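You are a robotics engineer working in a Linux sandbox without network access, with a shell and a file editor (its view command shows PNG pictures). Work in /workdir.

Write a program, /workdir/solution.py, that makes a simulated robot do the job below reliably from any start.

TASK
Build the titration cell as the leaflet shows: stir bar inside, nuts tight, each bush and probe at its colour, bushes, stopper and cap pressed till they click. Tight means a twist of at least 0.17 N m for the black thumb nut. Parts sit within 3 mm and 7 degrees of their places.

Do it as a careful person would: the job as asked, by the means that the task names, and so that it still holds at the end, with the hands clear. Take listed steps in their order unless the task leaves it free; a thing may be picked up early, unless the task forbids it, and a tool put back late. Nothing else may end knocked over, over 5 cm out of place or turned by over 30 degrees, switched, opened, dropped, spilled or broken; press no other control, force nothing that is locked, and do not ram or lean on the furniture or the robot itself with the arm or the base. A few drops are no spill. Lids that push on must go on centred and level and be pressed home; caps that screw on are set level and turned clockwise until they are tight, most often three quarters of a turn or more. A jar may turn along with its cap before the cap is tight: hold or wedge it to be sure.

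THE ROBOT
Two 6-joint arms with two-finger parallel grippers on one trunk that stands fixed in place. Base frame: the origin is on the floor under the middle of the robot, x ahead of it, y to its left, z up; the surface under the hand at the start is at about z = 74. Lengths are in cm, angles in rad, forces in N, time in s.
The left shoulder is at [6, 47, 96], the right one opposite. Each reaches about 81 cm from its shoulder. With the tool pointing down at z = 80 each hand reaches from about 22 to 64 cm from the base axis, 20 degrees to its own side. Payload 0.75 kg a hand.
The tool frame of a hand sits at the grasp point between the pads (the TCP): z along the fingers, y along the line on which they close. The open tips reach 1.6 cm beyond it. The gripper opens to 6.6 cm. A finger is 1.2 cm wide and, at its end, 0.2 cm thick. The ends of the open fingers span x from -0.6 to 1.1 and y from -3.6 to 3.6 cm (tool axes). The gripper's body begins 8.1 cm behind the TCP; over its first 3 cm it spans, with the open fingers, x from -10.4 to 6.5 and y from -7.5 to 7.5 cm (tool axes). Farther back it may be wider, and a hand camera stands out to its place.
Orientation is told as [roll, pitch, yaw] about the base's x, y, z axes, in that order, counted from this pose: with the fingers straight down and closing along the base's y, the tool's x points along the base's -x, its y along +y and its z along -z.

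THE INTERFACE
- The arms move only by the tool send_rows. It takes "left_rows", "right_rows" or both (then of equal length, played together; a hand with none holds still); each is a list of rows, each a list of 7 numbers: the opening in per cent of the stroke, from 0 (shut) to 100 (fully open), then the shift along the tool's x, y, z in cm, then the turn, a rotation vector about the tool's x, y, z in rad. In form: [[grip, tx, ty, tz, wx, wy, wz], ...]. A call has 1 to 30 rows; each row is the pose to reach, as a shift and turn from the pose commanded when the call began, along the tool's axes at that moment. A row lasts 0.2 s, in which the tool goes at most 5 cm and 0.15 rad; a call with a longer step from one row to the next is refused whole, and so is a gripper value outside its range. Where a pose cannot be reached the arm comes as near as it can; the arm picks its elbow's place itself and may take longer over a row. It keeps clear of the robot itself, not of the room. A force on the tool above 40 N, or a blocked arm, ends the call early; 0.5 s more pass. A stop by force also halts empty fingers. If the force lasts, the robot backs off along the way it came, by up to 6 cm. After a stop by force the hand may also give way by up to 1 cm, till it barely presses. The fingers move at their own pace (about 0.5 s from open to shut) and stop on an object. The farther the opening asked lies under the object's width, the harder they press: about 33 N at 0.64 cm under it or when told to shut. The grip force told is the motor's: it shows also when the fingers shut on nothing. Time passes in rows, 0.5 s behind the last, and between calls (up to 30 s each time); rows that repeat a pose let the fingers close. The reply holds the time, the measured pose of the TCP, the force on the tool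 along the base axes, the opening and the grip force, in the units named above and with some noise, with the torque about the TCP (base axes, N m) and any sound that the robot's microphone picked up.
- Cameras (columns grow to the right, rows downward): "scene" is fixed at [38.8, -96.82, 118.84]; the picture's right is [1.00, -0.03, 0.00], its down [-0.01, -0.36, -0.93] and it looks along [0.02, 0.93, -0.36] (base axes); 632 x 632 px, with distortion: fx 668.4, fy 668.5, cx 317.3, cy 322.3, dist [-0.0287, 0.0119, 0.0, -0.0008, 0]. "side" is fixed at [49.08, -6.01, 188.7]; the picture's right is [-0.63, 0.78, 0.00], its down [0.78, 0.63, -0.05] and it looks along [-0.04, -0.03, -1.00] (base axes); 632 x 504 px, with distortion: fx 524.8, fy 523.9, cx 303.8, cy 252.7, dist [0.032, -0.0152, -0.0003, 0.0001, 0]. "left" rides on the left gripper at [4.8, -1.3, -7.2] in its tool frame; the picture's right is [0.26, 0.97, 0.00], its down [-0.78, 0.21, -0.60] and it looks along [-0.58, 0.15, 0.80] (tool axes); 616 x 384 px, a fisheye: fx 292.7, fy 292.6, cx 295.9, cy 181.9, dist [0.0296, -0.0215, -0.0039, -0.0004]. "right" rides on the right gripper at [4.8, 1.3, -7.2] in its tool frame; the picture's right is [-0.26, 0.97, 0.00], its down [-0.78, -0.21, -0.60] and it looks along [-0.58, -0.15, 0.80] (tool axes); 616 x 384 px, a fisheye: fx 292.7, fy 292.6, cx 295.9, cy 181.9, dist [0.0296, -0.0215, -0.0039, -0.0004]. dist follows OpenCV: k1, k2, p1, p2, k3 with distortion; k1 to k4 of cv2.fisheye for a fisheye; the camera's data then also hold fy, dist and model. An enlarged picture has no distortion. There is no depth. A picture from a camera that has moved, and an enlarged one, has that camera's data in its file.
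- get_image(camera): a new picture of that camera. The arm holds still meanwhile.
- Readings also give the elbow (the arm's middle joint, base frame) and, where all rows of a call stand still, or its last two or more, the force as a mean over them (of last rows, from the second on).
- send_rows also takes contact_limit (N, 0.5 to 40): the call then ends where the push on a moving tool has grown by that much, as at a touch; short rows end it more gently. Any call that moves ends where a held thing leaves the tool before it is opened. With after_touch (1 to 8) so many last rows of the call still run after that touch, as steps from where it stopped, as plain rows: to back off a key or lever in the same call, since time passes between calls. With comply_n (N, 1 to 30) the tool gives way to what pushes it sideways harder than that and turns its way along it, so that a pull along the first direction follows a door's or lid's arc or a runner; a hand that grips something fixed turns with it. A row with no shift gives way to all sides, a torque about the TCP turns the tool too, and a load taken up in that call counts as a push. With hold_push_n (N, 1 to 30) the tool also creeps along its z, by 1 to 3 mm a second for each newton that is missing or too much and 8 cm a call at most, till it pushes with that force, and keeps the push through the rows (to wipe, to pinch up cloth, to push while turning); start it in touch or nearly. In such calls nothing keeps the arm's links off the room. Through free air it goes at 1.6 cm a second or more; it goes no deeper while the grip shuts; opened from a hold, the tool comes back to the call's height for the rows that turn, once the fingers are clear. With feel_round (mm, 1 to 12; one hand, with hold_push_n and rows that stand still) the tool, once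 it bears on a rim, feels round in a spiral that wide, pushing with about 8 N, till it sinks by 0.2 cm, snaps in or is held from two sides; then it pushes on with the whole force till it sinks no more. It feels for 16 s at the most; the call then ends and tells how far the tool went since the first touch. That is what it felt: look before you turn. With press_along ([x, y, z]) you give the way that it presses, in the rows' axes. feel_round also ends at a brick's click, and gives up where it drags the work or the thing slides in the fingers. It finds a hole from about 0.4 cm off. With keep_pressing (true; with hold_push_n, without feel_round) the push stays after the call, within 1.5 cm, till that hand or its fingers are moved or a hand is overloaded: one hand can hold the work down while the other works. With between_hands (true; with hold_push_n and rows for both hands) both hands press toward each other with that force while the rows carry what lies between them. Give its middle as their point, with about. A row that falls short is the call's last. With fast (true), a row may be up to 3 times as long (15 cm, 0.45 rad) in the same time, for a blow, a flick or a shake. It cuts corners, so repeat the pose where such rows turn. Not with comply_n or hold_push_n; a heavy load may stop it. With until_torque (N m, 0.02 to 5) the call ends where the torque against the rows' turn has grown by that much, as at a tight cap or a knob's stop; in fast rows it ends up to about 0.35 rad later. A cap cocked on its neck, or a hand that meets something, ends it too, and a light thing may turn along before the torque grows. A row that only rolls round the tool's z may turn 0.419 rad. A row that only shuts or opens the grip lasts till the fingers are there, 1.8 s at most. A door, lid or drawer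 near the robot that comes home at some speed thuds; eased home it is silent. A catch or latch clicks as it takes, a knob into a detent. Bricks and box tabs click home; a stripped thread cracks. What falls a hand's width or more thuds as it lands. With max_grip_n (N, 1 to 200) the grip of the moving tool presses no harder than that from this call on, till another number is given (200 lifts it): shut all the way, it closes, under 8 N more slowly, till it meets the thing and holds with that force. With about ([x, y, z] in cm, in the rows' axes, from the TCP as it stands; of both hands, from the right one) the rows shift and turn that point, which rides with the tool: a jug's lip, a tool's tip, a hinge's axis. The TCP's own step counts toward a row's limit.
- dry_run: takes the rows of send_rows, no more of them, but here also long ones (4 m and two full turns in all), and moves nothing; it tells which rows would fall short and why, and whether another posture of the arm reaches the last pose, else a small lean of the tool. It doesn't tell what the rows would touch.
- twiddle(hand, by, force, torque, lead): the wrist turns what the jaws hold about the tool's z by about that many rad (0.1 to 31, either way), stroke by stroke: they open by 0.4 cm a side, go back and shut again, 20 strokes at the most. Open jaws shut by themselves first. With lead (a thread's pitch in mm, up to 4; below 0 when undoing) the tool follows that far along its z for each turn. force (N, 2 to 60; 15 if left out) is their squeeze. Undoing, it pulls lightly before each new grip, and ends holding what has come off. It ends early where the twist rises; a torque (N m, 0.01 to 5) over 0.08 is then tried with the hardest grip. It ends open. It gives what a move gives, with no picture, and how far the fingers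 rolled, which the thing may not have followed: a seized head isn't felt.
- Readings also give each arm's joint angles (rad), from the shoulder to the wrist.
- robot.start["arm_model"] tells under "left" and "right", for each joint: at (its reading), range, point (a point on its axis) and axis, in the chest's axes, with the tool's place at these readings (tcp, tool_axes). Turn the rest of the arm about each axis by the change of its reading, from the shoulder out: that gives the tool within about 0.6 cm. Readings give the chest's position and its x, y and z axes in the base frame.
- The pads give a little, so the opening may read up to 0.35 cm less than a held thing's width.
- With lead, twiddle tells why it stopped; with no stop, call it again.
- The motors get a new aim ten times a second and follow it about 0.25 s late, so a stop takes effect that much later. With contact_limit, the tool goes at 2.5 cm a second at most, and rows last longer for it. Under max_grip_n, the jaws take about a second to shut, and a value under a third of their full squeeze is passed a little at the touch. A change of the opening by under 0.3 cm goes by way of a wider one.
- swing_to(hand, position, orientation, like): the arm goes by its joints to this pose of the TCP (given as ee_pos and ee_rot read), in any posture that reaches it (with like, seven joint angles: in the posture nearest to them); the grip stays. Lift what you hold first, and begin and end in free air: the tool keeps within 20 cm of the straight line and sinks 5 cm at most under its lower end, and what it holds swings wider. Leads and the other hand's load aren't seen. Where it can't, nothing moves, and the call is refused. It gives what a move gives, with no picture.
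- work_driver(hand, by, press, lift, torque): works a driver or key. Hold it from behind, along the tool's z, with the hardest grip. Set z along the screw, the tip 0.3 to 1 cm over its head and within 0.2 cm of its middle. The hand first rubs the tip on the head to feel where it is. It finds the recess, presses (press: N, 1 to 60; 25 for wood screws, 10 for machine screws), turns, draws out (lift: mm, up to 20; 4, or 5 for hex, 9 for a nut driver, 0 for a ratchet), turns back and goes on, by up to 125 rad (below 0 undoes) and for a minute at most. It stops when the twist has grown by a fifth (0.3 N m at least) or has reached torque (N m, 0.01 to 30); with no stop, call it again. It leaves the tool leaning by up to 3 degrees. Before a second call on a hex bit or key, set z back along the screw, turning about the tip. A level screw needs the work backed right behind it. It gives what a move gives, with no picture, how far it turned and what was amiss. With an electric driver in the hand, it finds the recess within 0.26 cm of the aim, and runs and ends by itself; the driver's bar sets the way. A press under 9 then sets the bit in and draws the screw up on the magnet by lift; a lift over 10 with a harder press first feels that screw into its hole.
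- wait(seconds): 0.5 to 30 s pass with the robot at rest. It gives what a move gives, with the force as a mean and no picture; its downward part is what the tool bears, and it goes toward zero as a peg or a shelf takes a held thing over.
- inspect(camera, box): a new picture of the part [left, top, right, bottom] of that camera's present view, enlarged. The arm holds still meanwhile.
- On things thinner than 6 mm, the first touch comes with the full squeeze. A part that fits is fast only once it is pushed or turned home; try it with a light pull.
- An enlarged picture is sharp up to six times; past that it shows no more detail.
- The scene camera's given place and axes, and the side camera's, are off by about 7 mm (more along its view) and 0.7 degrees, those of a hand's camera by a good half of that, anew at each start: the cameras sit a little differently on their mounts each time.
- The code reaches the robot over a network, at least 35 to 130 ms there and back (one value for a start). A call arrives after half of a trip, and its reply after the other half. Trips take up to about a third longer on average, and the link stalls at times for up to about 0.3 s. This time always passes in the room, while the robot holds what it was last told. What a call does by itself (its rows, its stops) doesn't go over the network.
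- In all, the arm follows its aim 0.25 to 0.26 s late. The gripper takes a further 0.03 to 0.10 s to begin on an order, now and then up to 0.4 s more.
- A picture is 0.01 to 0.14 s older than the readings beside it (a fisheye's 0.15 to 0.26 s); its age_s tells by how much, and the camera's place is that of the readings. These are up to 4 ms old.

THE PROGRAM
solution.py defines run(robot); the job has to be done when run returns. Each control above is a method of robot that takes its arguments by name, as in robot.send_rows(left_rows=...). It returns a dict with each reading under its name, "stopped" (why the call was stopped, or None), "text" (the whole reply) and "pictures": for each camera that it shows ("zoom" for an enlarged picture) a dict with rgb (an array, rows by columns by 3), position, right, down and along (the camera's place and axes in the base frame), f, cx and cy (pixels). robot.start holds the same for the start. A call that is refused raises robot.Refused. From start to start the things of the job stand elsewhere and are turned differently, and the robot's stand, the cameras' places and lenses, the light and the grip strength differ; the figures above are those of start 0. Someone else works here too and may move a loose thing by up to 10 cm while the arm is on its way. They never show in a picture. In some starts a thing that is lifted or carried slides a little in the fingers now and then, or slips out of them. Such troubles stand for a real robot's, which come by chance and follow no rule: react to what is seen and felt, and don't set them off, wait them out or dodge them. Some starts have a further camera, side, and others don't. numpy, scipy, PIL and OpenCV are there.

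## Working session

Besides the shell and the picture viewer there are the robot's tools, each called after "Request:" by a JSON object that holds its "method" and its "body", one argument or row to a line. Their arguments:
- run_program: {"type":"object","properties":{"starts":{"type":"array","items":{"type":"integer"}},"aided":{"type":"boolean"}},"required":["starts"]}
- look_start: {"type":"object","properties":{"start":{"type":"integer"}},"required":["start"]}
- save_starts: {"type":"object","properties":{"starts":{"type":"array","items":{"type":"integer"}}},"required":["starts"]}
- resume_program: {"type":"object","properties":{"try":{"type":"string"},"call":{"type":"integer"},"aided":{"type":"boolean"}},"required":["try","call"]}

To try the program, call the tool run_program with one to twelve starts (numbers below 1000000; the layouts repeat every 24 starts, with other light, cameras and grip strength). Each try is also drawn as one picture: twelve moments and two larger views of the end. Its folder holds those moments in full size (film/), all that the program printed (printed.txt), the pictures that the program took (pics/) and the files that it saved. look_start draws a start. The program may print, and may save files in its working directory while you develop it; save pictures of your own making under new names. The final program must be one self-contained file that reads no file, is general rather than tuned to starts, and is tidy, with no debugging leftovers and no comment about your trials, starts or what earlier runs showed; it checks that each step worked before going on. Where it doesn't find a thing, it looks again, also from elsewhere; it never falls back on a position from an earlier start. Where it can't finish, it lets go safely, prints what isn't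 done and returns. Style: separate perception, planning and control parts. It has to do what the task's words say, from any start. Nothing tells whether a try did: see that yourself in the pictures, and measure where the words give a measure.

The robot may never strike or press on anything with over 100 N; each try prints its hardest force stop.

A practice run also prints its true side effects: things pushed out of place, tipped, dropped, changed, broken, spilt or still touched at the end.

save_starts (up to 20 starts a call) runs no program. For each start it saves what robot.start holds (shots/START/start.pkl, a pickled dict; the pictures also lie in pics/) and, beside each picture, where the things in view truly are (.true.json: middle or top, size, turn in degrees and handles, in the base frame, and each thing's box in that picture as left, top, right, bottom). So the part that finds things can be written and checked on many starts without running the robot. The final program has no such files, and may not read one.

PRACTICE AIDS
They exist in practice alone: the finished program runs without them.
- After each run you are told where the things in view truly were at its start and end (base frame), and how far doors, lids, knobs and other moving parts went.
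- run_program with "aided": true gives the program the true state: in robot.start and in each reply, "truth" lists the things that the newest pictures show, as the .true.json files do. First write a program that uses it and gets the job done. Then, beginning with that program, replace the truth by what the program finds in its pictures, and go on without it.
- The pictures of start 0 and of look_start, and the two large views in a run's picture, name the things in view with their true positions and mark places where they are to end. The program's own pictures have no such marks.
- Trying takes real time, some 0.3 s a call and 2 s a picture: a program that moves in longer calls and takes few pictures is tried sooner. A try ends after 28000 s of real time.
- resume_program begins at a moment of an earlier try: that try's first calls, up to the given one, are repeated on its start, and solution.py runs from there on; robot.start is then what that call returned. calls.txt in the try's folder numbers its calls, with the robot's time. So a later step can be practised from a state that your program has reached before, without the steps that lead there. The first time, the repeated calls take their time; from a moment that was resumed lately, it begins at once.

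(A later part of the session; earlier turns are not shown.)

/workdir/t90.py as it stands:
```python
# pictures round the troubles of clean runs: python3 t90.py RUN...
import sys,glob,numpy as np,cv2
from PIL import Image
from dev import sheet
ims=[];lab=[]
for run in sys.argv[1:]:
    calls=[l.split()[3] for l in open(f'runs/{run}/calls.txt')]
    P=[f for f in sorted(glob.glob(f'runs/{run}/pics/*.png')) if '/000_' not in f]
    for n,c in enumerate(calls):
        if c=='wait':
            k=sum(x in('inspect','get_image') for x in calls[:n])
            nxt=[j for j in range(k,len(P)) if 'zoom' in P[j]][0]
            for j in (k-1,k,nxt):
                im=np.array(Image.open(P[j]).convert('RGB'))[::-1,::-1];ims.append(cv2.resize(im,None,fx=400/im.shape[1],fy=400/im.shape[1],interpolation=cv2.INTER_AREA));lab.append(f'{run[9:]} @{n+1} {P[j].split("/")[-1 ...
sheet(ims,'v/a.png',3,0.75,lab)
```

```bash
cd /workdir; export OMP_NUM_THREADS=1; python3 t90.py 038_start254 038_start258 038_start260 038_start262; for p in "254 153" "258 611" "260 914" "262 449"; do set -- $p; echo "== $1"; sed -n "$(( $2 - 8 )),$(( $2 + 10 ))p" runs/038_start$1/calls.txt | awk '{printf "%s:%s ", $1, $4}'; echo; done
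```

```text
== 254
145:swing_to 146:send_rows 147:swing_to 148:send_rows 149:swing_to 150:send_rows 151:send_rows 152:inspect 153:wait 154:swing_to 155:send_rows 156:swing_to 157:send_rows 158:send_rows 159:get_image 160:swing_to 161:send_rows 162:get_image 163:swing_to 
== 258
603:inspect 604:send_rows 605:swing_to 606:send_rows 607:swing_to 608:send_rows 609:send_rows 610:inspect 611:wait 612:send_rows 613:swing_to 614:send_rows 615:send_rows 616:get_image 617:swing_to 618:send_rows 619:get_image 620:swing_to 621:send_rows 
== 260
906:inspect 907:send_rows 908:swing_to 909:send_rows 910:send_rows 911:inspect 912:send_rows 913:inspect 914:wait 915:swing_to 916:send_rows 917:send_rows 918:get_image 919:swing_to 920:send_rows 921:get_image 922:swing_to 923:send_rows 924:get_image 
== 262
441:send_rows 442:inspect 443:inspect 444:send_rows 445:swing_to 446:send_rows 447:send_rows 448:inspect 449:wait 450:swing_to 451:send_rows 452:swing_to 453:send_rows 454:send_rows 455:get_image 456:swing_to 457:send_rows 458:get_image 459:swing_to 
```

View /workdir/v/a.png

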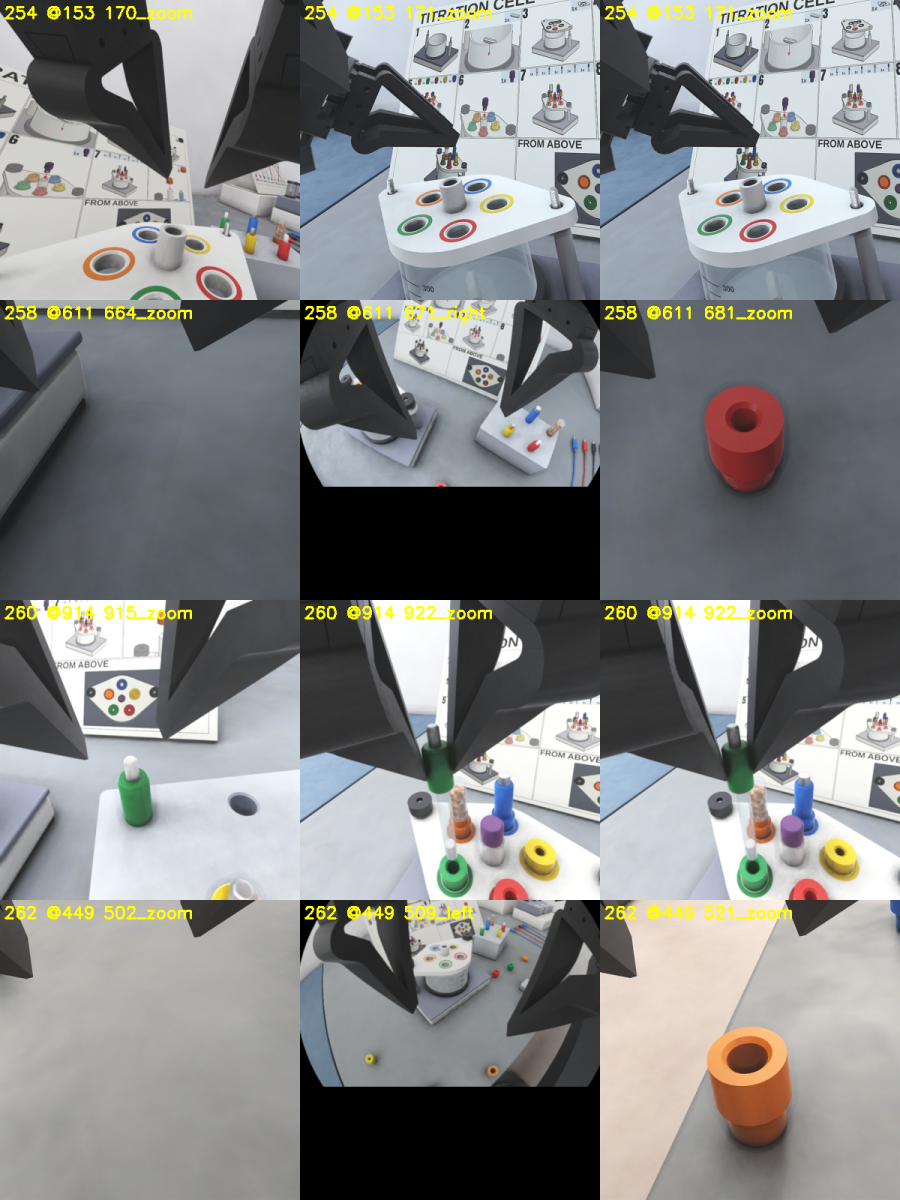

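```bash
cd /workdir; export OMP_NUM_THREADS=1; sed -i "s|sorted(glob.glob(f'runs/{run}/pics/\*.png'))|sorted(glob.glob(f'runs/{run}/pics/*.png'),key=lambda f:int(f.split('/')[-1].split('_')[0]))|" t90.py; grep -n "P=" t90.py; for s in $(seq 240 251); do echo -n "$s:$(ls runs/037_start$s/pics | grep -c '^[0-9]\{4\}_') "; done; echo; python3 t90.py 038_start254 038_start260
```

```text
8:    P=[f for f in sorted(glob.glob(f'runs/{run}/pics/*.png'),key=lambda f:int(f.split('/')[-1].split('_')[0])) if '/000_' not in f]
240:0 241:24 242:0 243:0 244:0 245:4 246:0 247:0 248:0 249:0 250:0 251:0 
```

View /workdir/v/a.png

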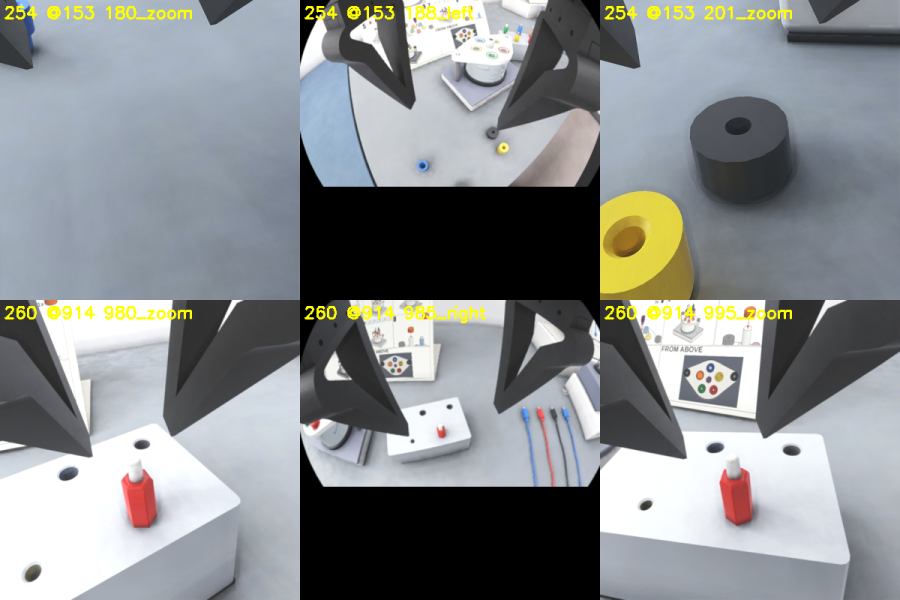

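```bash
cd /workdir; sed -n 1,640p solution.py
```

```text
"""Builds the titration cell with two arms.

Geometry, the things and the arms' kinematics come first; then perception, planning and control,
and last the job, which puts them together.
"""

import copy
import heapq
import itertools
from dataclasses import dataclass, field
from functools import cached_property, lru_cache

import cv2
import numpy as np
from scipy.spatial import ConvexHull
from scipy.spatial.transform import Rotation

# ======================================================================================
# Geometry (cm, rad)
# ======================================================================================

UP = np.array([0.0, 0.0, 1.0])
ORIGIN = np.zeros(3)


def unit(v):
    v = np.asarray(v, float)
    return v / (np.linalg.norm(v, axis=-1, keepdims=True) + 1e-12)


def wrap(angle):
    return (angle + np.pi) % (2 * np.pi) - np.pi


def plane_turn(angle, i, j):
    """The rotation, or a stack of them, that takes axis i toward axis j."""
    R = np.zeros((*np.shape(angle), 3, 3))
    R[..., 3 - i - j, 3 - i - j] = 1.0
    R[..., i, i] = R[..., j, j] = np.cos(angle)
    R[..., j, i] = np.sin(angle)
    R[..., i, j] = -R[..., j, i]
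    return R


def rot_z(angle):
    return plane_turn(angle, 0, 1)


def rot_y(angle):
    return plane_turn(angle, 2, 0)


def rot_exp(w):
    return Rotation.from_rotvec(np.array(w, float)).as_matrix()


def rot_log(R):
    return Rotation.from_matrix(R).as_rotvec()


def rot_between(a, b):
    """The least rotation that takes direction a to direction b."""
    axis = np.cross(a, b)
    return rot_exp(unit(axis) * np.arctan2(np.linalg.norm(axis), np.dot(a, b)))


def bearing(v):
    return np.arctan2(v[1], v[0])


def flat_distance(a, b):
    return float(np.hypot(a[0] - b[0], a[1] - b[1]))


def grid(*axes):
    return np.array(list(itertools.product(*axes)), float)


def span(half, step):
    """Evenly spaced values from -half to half, with 0 among them."""
    count = int(np.ceil(half / step - 1e-9))
    return np.linspace(-half, half, 2 * count + 1)


def lever(arm):
    """Takes a twist about one point to the same twist about a point that lies arm from it."""
    matrix = np.eye(6)
    matrix[:3, 3:] = np.cross(np.eye(3), arm).T
    return matrix


class Pose:
    """A rigid transform: rotation R, then shift p."""

    def __init__(self, p=ORIGIN, R=np.eye(3)):
        self.p, self.R = np.array(p, float), np.array(R, float)

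    def __matmul__(self, other):
        R = self.R @ other.R
        return Pose(self.R @ other.p + self.p, 1.5 * R - 0.5 * R @ R.T @ R)  # kept orthonormal

    def __call__(self, points):
        return np.asarray(points, float) @ self.R.T + self.p

    def inverse(self):
        return Pose(-self.R.T @ self.p, self.R.T)

    def shifted(self, shift):
        return Pose(self.p + shift, self.R)

    def raised(self, height):
        return self.shifted(UP * height)

    def turned(self, R, about):
        return Pose(about + R @ (self.p - about), R @ self.R)

    def nudged(self, twist):
        """Shifted and turned about its own origin, both along the outer axes."""
        return Pose(self.p + twist[:3], rot_exp(twist[3:]) @ self.R)

    def spun(self, angle):
        """Turned about its own z axis."""
        return Pose(self.p, self.R @ rot_z(angle))

    def toward(self, other, share):
        return self.nudged(share * self.twist_to(other))

    def twist_to(self, other):
        return np.r_[other.p - self.p, rot_log(other.R @ self.R.T)]

    @property
    def axis(self):
        return self.R[:, 2]

    @property
    def tilt(self):
        return float(np.arccos(np.clip(self.R[2, 2], -1, 1)))

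    @property
    def yaw(self):
        return bearing(self.R[:, 0])


class Solid:
    """A convex body, kept as its corners and its bounding planes."""

    def __init__(self, corners):
        hull = ConvexHull(np.asarray(corners, float))
        self.corners, self.faces = hull.points[hull.vertices], hull.points[hull.simplices]
        self.planes = np.unique(hull.equations.round(6), axis=0)
        self.middle = (self.corners.min(0) + self.corners.max(0)) / 2
        self.radius = np.linalg.norm(self.corners - self.middle, axis=1).max()

    def distance(self, points):
        """Signed distance; it errs on the short side near corners."""
        return (points @ self.planes[:, :3].T + self.planes[:, 3]).max(-1)

    def surface(self, spacing):
        """Its corners, and points all over its faces about spacing apart."""
        points = [self.corners]
        for face in self.faces:
            count = int(2 * np.ptp(face, axis=0).max() / spacing) + 1
            shares = grid(range(count + 1), range(count + 1))
            shares = shares[shares.sum(1) <= count] / count
            points.append(face[0] + shares @ (face[1:] - face[0]))
        points = np.vstack(points)
        _, first = np.unique((points / spacing).round(), axis=0, return_index=True)
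        return points[np.union1d(first, np.arange(len(self.corners)))]

    def hides(self, eye, points, grow):
        """Which of the points lie behind the solid, grown by a margin, as seen from eye."""
        rays = points - eye
        slope = rays @ self.planes[:, :3].T
        slope[np.abs(slope) < 1e-9] = 1e-9
        t = -(self.planes[:, :3] @ eye + self.planes[:, 3] - grow) / slope
        enter = np.where(slope < 0, t, 0.0).max(1)
        leave = np.where(slope > 0, t, 1.0).min(1)
        return enter < np.minimum(leave, 1 - 0.03 / np.linalg.norm(rays, axis=1))


def circle(radius, count, at=(0.0, 0.0), phase=0.0):
    a = phase + np.arange(count) * 2 * np.pi / count
    return np.c_[np.cos(a), np.sin(a)] * radius + at


def rectangle(half_x, half_y, at=(0.0, 0.0), rounding=0.0):
    signs = np.array([[1, 1], [-1, 1], [-1, -1], [1, -1]])
    centres = signs * [half_x - rounding, half_y - rounding] + at
    if not rounding:
        return centres
    return outline(np.vstack([circle(rounding, 12, c) for c in centres]))


def outline(points):
    return points[ConvexHull(points).vertices]


def at_height(points, z):
    return np.c_[points, np.full(len(points), z)]


def slab(polygon, z0, z1):
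    return Solid(np.vstack([at_height(polygon, z0), at_height(polygon, z1)]))


class Shape:
    """What a thing looks like (edge samples) and the room it takes (convex solids).

    An edge sample holds its point, its tangent, the normals of the two faces that meet in
    it, and two contrasts as RGB weights: the thing against its background, for when the
    edge is an outline, and the first face against the second, for when both are seen.
    Solids hide what lies behind them or within their halo; glass only takes room.
    """

    def __init__(self, spacing=0.1, solids=(), halo=0.05):
        self.spacing, self.halo = spacing, halo
        self.edges = np.zeros((0, 6, 3))
        self.solids, self.glass = list(solids), []

    @cached_property
    def hull(self):
        return Solid(np.vstack([solid.corners for solid in self.solids + self.glass]))

    @cached_property
    def skin(self):
        return np.vstack([solid.surface(0.6) for solid in self.solids + self.glass])

    def add_edges(self, points, tangent, first, second, look, crease=ORIGIN):
        columns = np.broadcast_arrays(points, tangent, unit(first), unit(second), look, crease)
        self.edges = np.concatenate([self.edges, np.stack(columns, 1)])
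        return self

    def line(self, a, b, first, second, look, crease=ORIGIN):
        a, b = np.array(a, float), np.array(b, float)
        count = max(1, round(np.linalg.norm(b - a) / self.spacing))
        points = a + (b - a) * ((np.arange(count) + 0.5) / count)[:, None]
        return self.add_edges(points, unit(b - a), first, second, look, crease)

    def rim(self, radius, z, first, second, look, crease=ORIGIN, at=(0.0, 0.0)):
        """A level circle between two faces whose normals are given as (radial, upward)."""
        count = int(np.clip(2 * np.pi * radius / self.spacing, 20, 120))
        radial = at_height(circle(1.0, count), 0.0)
        return self.add_edges(radial * radius + [*at, z], np.cross(UP, radial),
                              radial * first[0] + UP * first[1],
                              radial * second[0] + UP * second[1], look, crease)

    def paint(self, radius, z, contrast, at=(0.0, 0.0)):
        """A circle on a level face, with the contrast of its inside against its outside."""
        return self.rim(radius, z, (-0.01, 1), (0.01, 1), ORIGIN, contrast, at)

    def lathe(self, profile, look, at=(0.0, 0.0), top=ORIGIN, ends=(True, True), solid=True):
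        """A convex body of revolution; profile lists (radius, z) from the bottom up."""
        profile = np.array(profile, float)
        steps = np.diff(profile, axis=0)
        normals = [(0, -1), *unit(steps[:, ::-1] * [1, -1]), (0, 1)]
        last = len(profile) - 1
        for k, (radius, z) in enumerate(profile):
            if (k > 0 or ends[0]) and (k < last or ends[1]):
                self.rim(radius, z, normals[k + 1], normals[k], look,
                         top if k == last else ORIGIN, at)
        sides = 40
        spokes = at_height(circle(1.0, sides), 0.0)
        before, after = (at_height(circle(1.0, sides, phase=s * np.pi / sides), 0.0)
                         for s in (-1, 1))
        for (r0, z0), (r1, z1), (out, up) in zip(profile, profile[1:], normals[1:]):
            if z1 - z0 > 0.25:
                for spoke, a, b in zip(spokes, before, after):
                    self.line(spoke * r0 + [*at, z0], spoke * r1 + [*at, z1],
                              a * out + UP * up, b * out + UP * up, look)
        if solid:
            self.solids.append(Solid(np.vstack([at_height(circle(r, 16, at), z)
                                                for r, z in profile])))
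        return self

    def loft(self, lower, upper, look, top=ORIGIN, rims=(None, None)):
        """A convex body between two level polygons (n x 3) that run anticlockwise."""
        normals = unit(np.cross(np.roll(lower, -1, 0) - lower, upper - lower))
        below, above = (look if rim is None else rim for rim in rims)
        for k, normal in enumerate(normals):
            following = (k + 1) % len(lower)
            self.line(upper[k], upper[following], UP, normal, above, top)
            self.line(lower[k], lower[following], normal, -UP, below)
            self.line(lower[k], upper[k], normals[k - 1], normal, look)
        self.solids.append(Solid(np.vstack([lower, upper])))
        return self

    def prism(self, polygon, z0, z1, look, top=ORIGIN, rims=(None, None)):
        return self.loft(at_height(polygon, z0), at_height(polygon, z1), look, top, rims)

    def finished(self):
        """Drops the samples that have no contrast to look for."""
        self.edges = self.edges[np.abs(self.edges[:, 4:]).sum((1, 2)) > 0]
        return self


class Body:
    """A shape at a place."""

    def __init__(self, name, shape, pose=None):
        self.name, self.shape, self.pose = name, shape, pose

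    def at(self, pose):
        return Body(self.name, self.shape, pose)

    @property
    def middle(self):
        return self.pose(self.shape.hull.middle)

    @property
    def top(self):
        return self.pose(self.shape.hull.corners)[:, 2].max()

    @property
    def bottom(self):
        return self.pose(self.shape.hull.corners)[:, 2].min()

    def gaps(self, points, most):
        """How far each point lies from the body, counted up to most."""
        gaps = np.full(len(points), float(most))
        hull = self.shape.hull
        near = np.flatnonzero(((points - self.middle) ** 2).sum(1) < (hull.radius + most) ** 2)
        if len(near):
            local = (points[near] - self.pose.p) @ self.pose.R
            for solid in self.shape.solids + self.shape.glass:
                gaps[near] = np.minimum(gaps[near], solid.distance(local))
        return gaps

    def gap_to(self, other, most):
        """How far two bodies lie apart, counted up to most."""
        pairs = (self, other), (other, self)
        for a, b in pairs:
            if a.shape.hull.distance((b.middle - a.pose.p) @ a.pose.R) > b.shape.hull.radius + most:
                return most
        return min(a.gaps(b.pose(b.shape.skin), most).min() for a, b in pairs)

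    def hides(self, eye, points, grow):
        hidden = np.zeros(len(points), bool)
        eye, points = (eye - self.pose.p) @ self.pose.R, (points - self.pose.p) @ self.pose.R
        rays = unit(points - eye)

        def in_line(solid):
            offset = solid.middle - eye
            return offset @ offset - (rays @ offset) ** 2 < (solid.radius + 2 * abs(grow)) ** 2

        if in_line(self.shape.hull).any():
            for solid in self.shape.solids:
                near = in_line(solid) & ~hidden
                if near.any():
                    hidden[near] = solid.hides(eye, points[near], grow)
        return hidden


# ======================================================================================
# The things of the job, and the gripper
# ======================================================================================

TABLE = 74.0

LIGHT = np.full(3, 1 / 3)
DARK = -LIGHT
EITHER = np.full(3, 9.0)
SLATE = np.array([-0.7, -1.3, 2.0])
HUE = {"red": np.array([1.0, -0.5, -0.5]), "green": np.array([-0.8, 1.0, -0.2]),
       "blue": np.array([-0.8, -0.2, 1.0]), "yellow": np.array([0.5, 0.5, -1.0]),
       "orange": np.array([1.0, 0.0, -1.0]), "purple": np.array([1.0, -2.0, 1.0])}

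# The cell and its lid: x runs to the rear, y to the left; the origin lies under the middle.
STUDS = np.array([[1.4, 7.8], [1.4, -7.8]])
PORTS = {colour: 3.3 * rot_z(k * 2 * np.pi / 5)[:2, 0]
         for k, colour in enumerate(["blue", "orange", "green", "red", "yellow"])}
PLATE_TOP, VESSEL_FLOOR, POST_TOP, STUD_TOP = 3.4, 3.85, 10.0, 12.15
VESSEL_RADIUS = 4.63
LID_TOP, BOSS_TOP = 1.0, 3.0
SPIGOT, BUSH_TOP, STEM = 1.0, 2.2, 1.4
RACK_TOP, RACK_SPAN = 6.8, 12.0
LEAFLET = 12.0              # how far behind the cell's middle the leaflet may begin
THREAD_PITCH = 0.1


def rod(radius, z0, z1, chamfer=0.0):
    return [(radius, z0), (radius, z1 - chamfer)] + [(radius - chamfer, z1)] * (chamfer > 0)


def cell_shape():
    shape = Shape(0.4)
    shape.prism(rectangle(6.52, 9.53), PLATE_TOP - 0.4, PLATE_TOP, SLATE, rims=(ORIGIN, None))
    shape.prism(rectangle(6.15, 9.12), 0.0, PLATE_TOP - 0.4, ORIGIN, rims=(DARK, None))
    shape.lathe([(5.6, PLATE_TOP), (5.6, PLATE_TOP + 1.02)], DARK, solid=False)
    shape.solids.append(slab(circle(5.6, 32), PLATE_TOP, VESSEL_FLOOR))
    shape.rim(5.0, POST_TOP + 0.03, (0, 1), (1, 0), LIGHT, LIGHT)
    shape.paint(VESSEL_RADIUS, POST_TOP + 0.03, DARK)
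    inner, outer = circle(VESSEL_RADIUS, 16), circle(5.1, 16)
    shape.glass = [slab(np.vstack([inner[[k - 1, k]], outer[[k - 1, k]]]), PLATE_TOP, POST_TOP)
                   for k in range(16)]
    shape.spacing = 0.25
    for at in STUDS:
        shape.lathe([(0.635, PLATE_TOP), (0.635, POST_TOP)], EITHER, at, top=LIGHT)
        shape.lathe(rod(0.29, POST_TOP, STUD_TOP + 0.05, 0.1), EITHER, at, ends=(False, True))
    return shape.finished()


def lid_shape():
    shape = Shape(0.3)
    rim = outline(np.vstack([circle(5.4, 72), *(circle(1.3, 24, at) for at in STUDS)]))
    shape.prism(rim, 0.0, LID_TOP, LIGHT, top=LIGHT)
    shape.spacing = 0.2
    for colour, at in PORTS.items():
        shape.paint(1.32, LID_TOP, HUE[colour], at)
        shape.paint(1.02, LID_TOP, -HUE[colour], at)
    shape.lathe([(0.9, LID_TOP), (0.9, BOSS_TOP)], EITHER, top=LIGHT, ends=(False, True))
    return shape.finished()


def stack(*sections):
    """A turned part; each section is a profile with its contrast."""
    shape = Shape(0.15)
    for k, (profile, look) in enumerate(sections):
        below = sections[k - 1][0][-1][0] if k else 0.0
        above = sections[k + 1][0][0][0] if k + 1 < len(sections) else 0.0
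        shape.lathe(profile, look, top=LIGHT, ends=(below < profile[0][0], above < profile[-1][0]))
    return shape.finished()


def laid(shape):
    """How a turned part lies on its side: on the face of its hull under its middle."""
    corners = shape.hull.corners
    side = np.c_[np.hypot(corners[:, 0], corners[:, 1]), corners[:, 2]]
    planes = ConvexHull(np.vstack([side, side * [-1, 1]])).equations
    planes = planes[planes[:, 0] > 0.9]
    pieces = shape.solids + shape.glass
    weight = np.average([piece.middle[2] for piece in pieces],
                        weights=[ConvexHull(piece.corners).volume for piece in pieces])
    out, along, offset = planes[np.argmax(planes[:, 1] * weight + planes[:, 2])]
    return Pose([0, 0, -offset], rot_y(np.pi / 2 + np.arctan2(along, out)))


@dataclass(eq=False)
class Kind:
    """A sort of part. Its origin is the middle of the end that goes in first; z is its axis."""
    shape: Shape
    colour: str
    band: tuple                 # the stretch of its axis within which the fingertips hold it
    width: float                # its width there
    entry: float = 0.0          # its way from the first touch to its seat
    sides: int = 0              # how many turns about its axis look alike; 0 for a round part
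    clicks: bool = False
    thread: float = 0.0         # the last stretch of that way, which has to be screwed down
    stands: bool = True         # whether it can stand on the table
    rests: dict = field(default_factory=dict)

    def __post_init__(self):
        self.length = self.shape.hull.corners[:, 2].max()
        self.mark = UP * np.mean(self.band)
        self.spin_slack = {0: 0.0, 1: 0.09, 6: 0.35}[self.sides]    # how far a look may err in spin
        if self.stands:
            self.rests["upright"] = Pose()
        if self.sides != 1:
            self.rests["lying"] = laid(self.shape)
        if self.stands and self.sides != 1:
            self.rests["overturned"] = Pose(UP * self.length, rot_y(np.pi))
        self.first_rest = next(iter(self.rests))    # the way in which it is laid out


def bush_kind(colour):
    shape = stack((rod(0.77, 0, SPIGOT), HUE[colour]), (rod(0.99, SPIGOT, BUSH_TOP), HUE[colour]))
    return Kind(shape, colour, (SPIGOT + 0.55, BUSH_TOP), 1.98, SPIGOT, clicks=True)


def tipped(radius, length):
    return [(radius - 0.08, 0.0), (radius, 0.12), (radius, length)]


def probe_kind(colour, shaft, shaft_radius, radius, body, pin, pin_radius, sides=0, core=None):
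    """A probe; core is the profile of what shows inside a shaft of glass."""
    top = shaft + body
    shape = Shape(0.15).lathe(tipped(shaft_radius, shaft), EITHER, ends=(True, False),
                              solid=not core)
    if core:
        shape.lathe(core, EITHER).glass.append(slab(circle(shaft_radius, 16), 0.0, shaft))
    if sides:
        shape.prism(circle(radius, sides), shaft, top - 0.1, HUE[colour])
    else:
        shape.lathe(rod(radius, shaft, top, 0.1), HUE[colour])
    shape.lathe(rod(pin_radius, top, top + pin, 0.07), EITHER, ends=(False, True)).finished()
    return Kind(shape, colour, (shaft + 0.6, top - 0.1), 2 * radius, shaft, sides, stands=False,
                rests={"racked": Pose(UP * (RACK_TOP - shaft))})


def tube_kind(shaft=3.2):
    shape = stack((tipped(0.45, shaft), EITHER), (rod(0.8, shaft, shaft + 0.8), HUE["orange"]))
    shape.lathe(rod(0.66, shaft + 1.0, shaft + 3.5), HUE["orange"], ends=(False, True))
    shape.lathe(rod(0.8, shaft + 3.5, shaft + 4.2), EITHER, ends=(False, True), solid=False)
    shape.glass.append(slab(circle(0.8, 16), shaft + 0.8, shaft + 4.2))
    return Kind(shape.finished(), "orange", (shaft + 0.6, shaft + 4.0), 1.6, shaft, stands=False,
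                rests={"racked": Pose(UP * (RACK_TOP - shaft))})


CELL = cell_shape()
BLOCK = Shape(0.2).prism(rectangle(2.0, 2.0, rounding=0.3), 0.0, 2.2, EITHER, top=EITHER)
BLOCK.paint(0.5, 2.2, DARK).finished()
VESSEL = Shape(solids=[slab(circle(5.0, 16), PLATE_TOP, POST_TOP)])
SOCKET = Shape(solids=[slab(circle(2.5, 8), 0.0, RACK_TOP)])
LID = Kind(lid_shape(), "white", (LID_TOP + 0.5, BOSS_TOP), 1.8, STUD_TOP - POST_TOP, sides=1)
BAR = Kind(Shape(0.15).lathe([(0.34, 0), (0.485, 0.3), (0.485, 3), (0.34, 3.3)], LIGHT).finished(),
           "white", (0.3, 3.0), 0.9, stands=False)
NUT = Kind(stack((rod(0.72, 0, 0.4), DARK), (rod(1.24, 0.4, 1.5), DARK)).paint(0.34, 1.5, DARK),
           "black", (0.5, 1.5), 2.5, STUD_TOP - POST_TOP - LID_TOP, thread=0.62)
STOPPER = Kind(stack((rod(0.51, 0, STEM), EITHER), (rod(0.79, STEM, 3.0, 0.13), HUE["purple"])),
               "purple", (STEM + 0.55, 2.9), 1.6, STEM, clicks=True)
CAP = Kind(stack((rod(1.1, 0, 1.3, 0.09), HUE["orange"]))
           .rim(0.8, 0, (-0.01, -1), (0.01, -1), ORIGIN, EITHER),
           "orange", (0.45, 1.3), 2.2, 0.8, clicks=True)
BUSHES = {colour: bush_kind(colour) for colour in PORTS}
PROBES = {"blue": probe_kind("blue", 6.2, 0.5, 0.75, 3.4, 0.8, 0.45, core=rod(0.15, 0.4, 6.2)),
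          "yellow": probe_kind("yellow", 6.2, 0.25, 0.7, 2.4, 1.0, 0.3),
          "green": probe_kind("green", 6.2, 0.4, 0.7, 2.4, 1.0, 0.3, core=rod(0.35, 0.1, 1.25)),
          "red": probe_kind("red", 5.8, 0.3, 0.7, 2.4, 1.0, 0.3, sides=6),
          "orange": tube_kind()}


class Part(Body):
    """A loose part, and the seat on another body where it belongs."""

    def __init__(self, name, kind, host, seat):
        super().__init__(name, kind.shape)
        self.kind, self.host, self.seat = kind, host, Pose(seat)
        self.fitted, self.last_seen = False, None
        self.leg = None         # the leg of its way that was last begun
        self.misses = 0         # how often it would not go into its seat
        self.tried = []         # the tool poses in which it could not be taken
        self.mirages = []       # the places where it seemed to be, but was not on a closer look

    def lose(self, near):
        self.pose, self.last_seen, self.fitted = None, near, False

    def doubt(self):
        self.mirages.append(self.middle)
        self.lose(self.middle)

    def vain_looks(self, point):
        return sum(flat_distance(point, mirage) < 2.0 for mirage in self.mirages)

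    @property
    def home(self):
        return self.host.pose @ self.seat

    def home_for(self, pose):
        """Of the poses in which it sits right, the one nearest to a pose."""
        home, sides = self.home, self.kind.sides
        spin = (home.inverse() @ pose.turned(rot_between(pose.axis, home.axis), pose.p)).yaw
        return home.spun(spin - wrap(spin * sides) / sides if sides else spin)

    def height_of(self, pose):
        """How far over its seat it is at a pose."""
        return self.home.inverse()(pose.p)[2]

    @property
    def is_started(self):
        """Whether it stands in the mouth of its seat, or deeper."""
        local = self.home.inverse() @ self.pose
        if self.kind is BAR:
            middle = local(BAR.mark)
            return np.hypot(*middle[:2]) < VESSEL_RADIUS and middle[2] < 1.0
        mouth = local(UP * (self.kind.entry - local.p[2]))
        return (local.p[2] < self.kind.entry - 0.1 and local.tilt < 0.2
                and np.hypot(*mouth[:2]) < 0.3)

    @property
    def is_down(self):
        """Whether it sits as deep in its seat as pushing takes it."""
        corners = self.shape.hull.corners
        rise = (self.home.inverse() @ self.pose)(corners)[:, 2] - corners[:, 2]
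        leeway = 0.35 if self.kind is LID else 0.18
        return self.is_started and rise.max() < self.kind.thread + leeway


def parts_list(cell):
    """The parts, grouped by the leaflet's steps and in their order."""
    bar = Part("stir bar", BAR, cell, UP * VESSEL_FLOOR)
    lid = Part("lid", LID, cell, UP * POST_TOP)
    nuts = [Part(f"{side} thumb nut", NUT, cell, [*at, POST_TOP + LID_TOP])
            for side, at in zip(("left", "right"), STUDS)]
    bushes = {colour: Part(f"{colour} bush", kind, lid, [*PORTS[colour], LID_TOP - SPIGOT])
              for colour, kind in BUSHES.items()}
    stopper = Part("stopper", STOPPER, lid, UP * (BOSS_TOP - STEM))
    probes = {colour: Part(f"{colour} probe", kind, bushes[colour], UP * (BUSH_TOP - kind.entry))
              for colour, kind in PROBES.items()}
    cap = Part("cap", CAP, probes["orange"], UP * (PROBES["orange"].length - CAP.entry))
    return [[bar], [lid], nuts, list(bushes.values()), [stopper], list(probes.values()), [cap]]


# The gripper, in tool axes.
STROKE = 6.6
FINGERTIP = np.array([0.38, 0.0, 1.63])
PAD = np.array([FINGERTIP[0], 0.0, 0.75])
FINGER_TIP = np.array([[0.87, 0.22], [-0.11, 0.22], [-0.11, 0.0], [0.87, 0.0]])
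FINGER_BASE = np.array([[1.8, 2.5], [-1.67, 2.5], [-1.67, 0.38], [1.8, 0.38]])
FINGER_BASE_Z = -3.3
PALM = Shape(solids=[slab(rectangle(3.4, 7.5), -11.1, -8.1),
                     slab(rectangle(1.8, 2.5, (4.8, 0)), -10.0, -7.0),
                     slab(rectangle(2.7, 2.3, (-7.7, 0)), -12.5, -8.1),
                     slab(rectangle(4.5, 3.3, (-2.0, 0)), -15.0, -10.0),
                     slab(circle(3.6, 8), -22.5, -11.0)], halo=0.5)
ARM_BASES = [slab(circle(7.5, 8, (6, y)), 83.0, 99.0) for y in (-47, 47)]
BENCH = Body("bench", Shape(solids=[slab(rectangle(3.0, 60.0, (15.5, 0)), 80.0, 83.6), *ARM_BASES]),
             Pose())
FOREARM = Shape(solids=[slab(circle(3.4, 8), -2.0, 31.0)], halo=0.5)


@lru_cache(maxsize=None)
def finger_shape(width):
    """Both fingers, open by width."""
    shape = Shape(0.12, halo=0.1)
    for side in (1, -1):
        base, tip = (((corners + [0, width / 2]) * [1, side])[::side]
                     for corners in (FINGER_BASE, FINGER_TIP))
        shape.loft(at_height(base, FINGER_BASE_Z), at_height(tip, FINGERTIP[2]), DARK,
                   rims=(ORIGIN, None))
        shape.solids.append(Solid([(sign * x, side * (y + width / 2), z) for sign in (-1, 1)
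                                   for x, y1, z in ((1.9, 2.5, FINGER_BASE_Z), (2.9, 3.0, -4.6),
                                                    (2.9, 3.0, -5.6), (2.2, 3.0, -8.1))
                                   for y in (0.3, y1)]))
    shape.edges = shape.edges[shape.edges[:, 0, 2] > -1.8]
    return shape.finished()


# ======================================================================================
# Kinematics of an arm
# ======================================================================================

UPPER_ARM = np.array([5.955, 0.0, 30.0])
LOWER_ARM, HAND_LENGTH, LONGEST_REACH = 30.0, 19.975, 59.9
JOINT_LOW = np.array([-3.05, -1.815, 0.035, -3.05, -1.83, -3.05])
JOINT_HIGH = np.array([3.05, 1.222, 3.107, 3.05, 2.2, 3.05])
ELBOW_STRAIGHT = np.arctan2(UPPER_ARM[0], UPPER_ARM[2])
HAND_DOWN = np.diag([-1.0, 1.0, -1.0])


def leaning(lean, heading=0.0):
    """Tool axes with the fingers leaning toward a heading and the camera behind them."""
```

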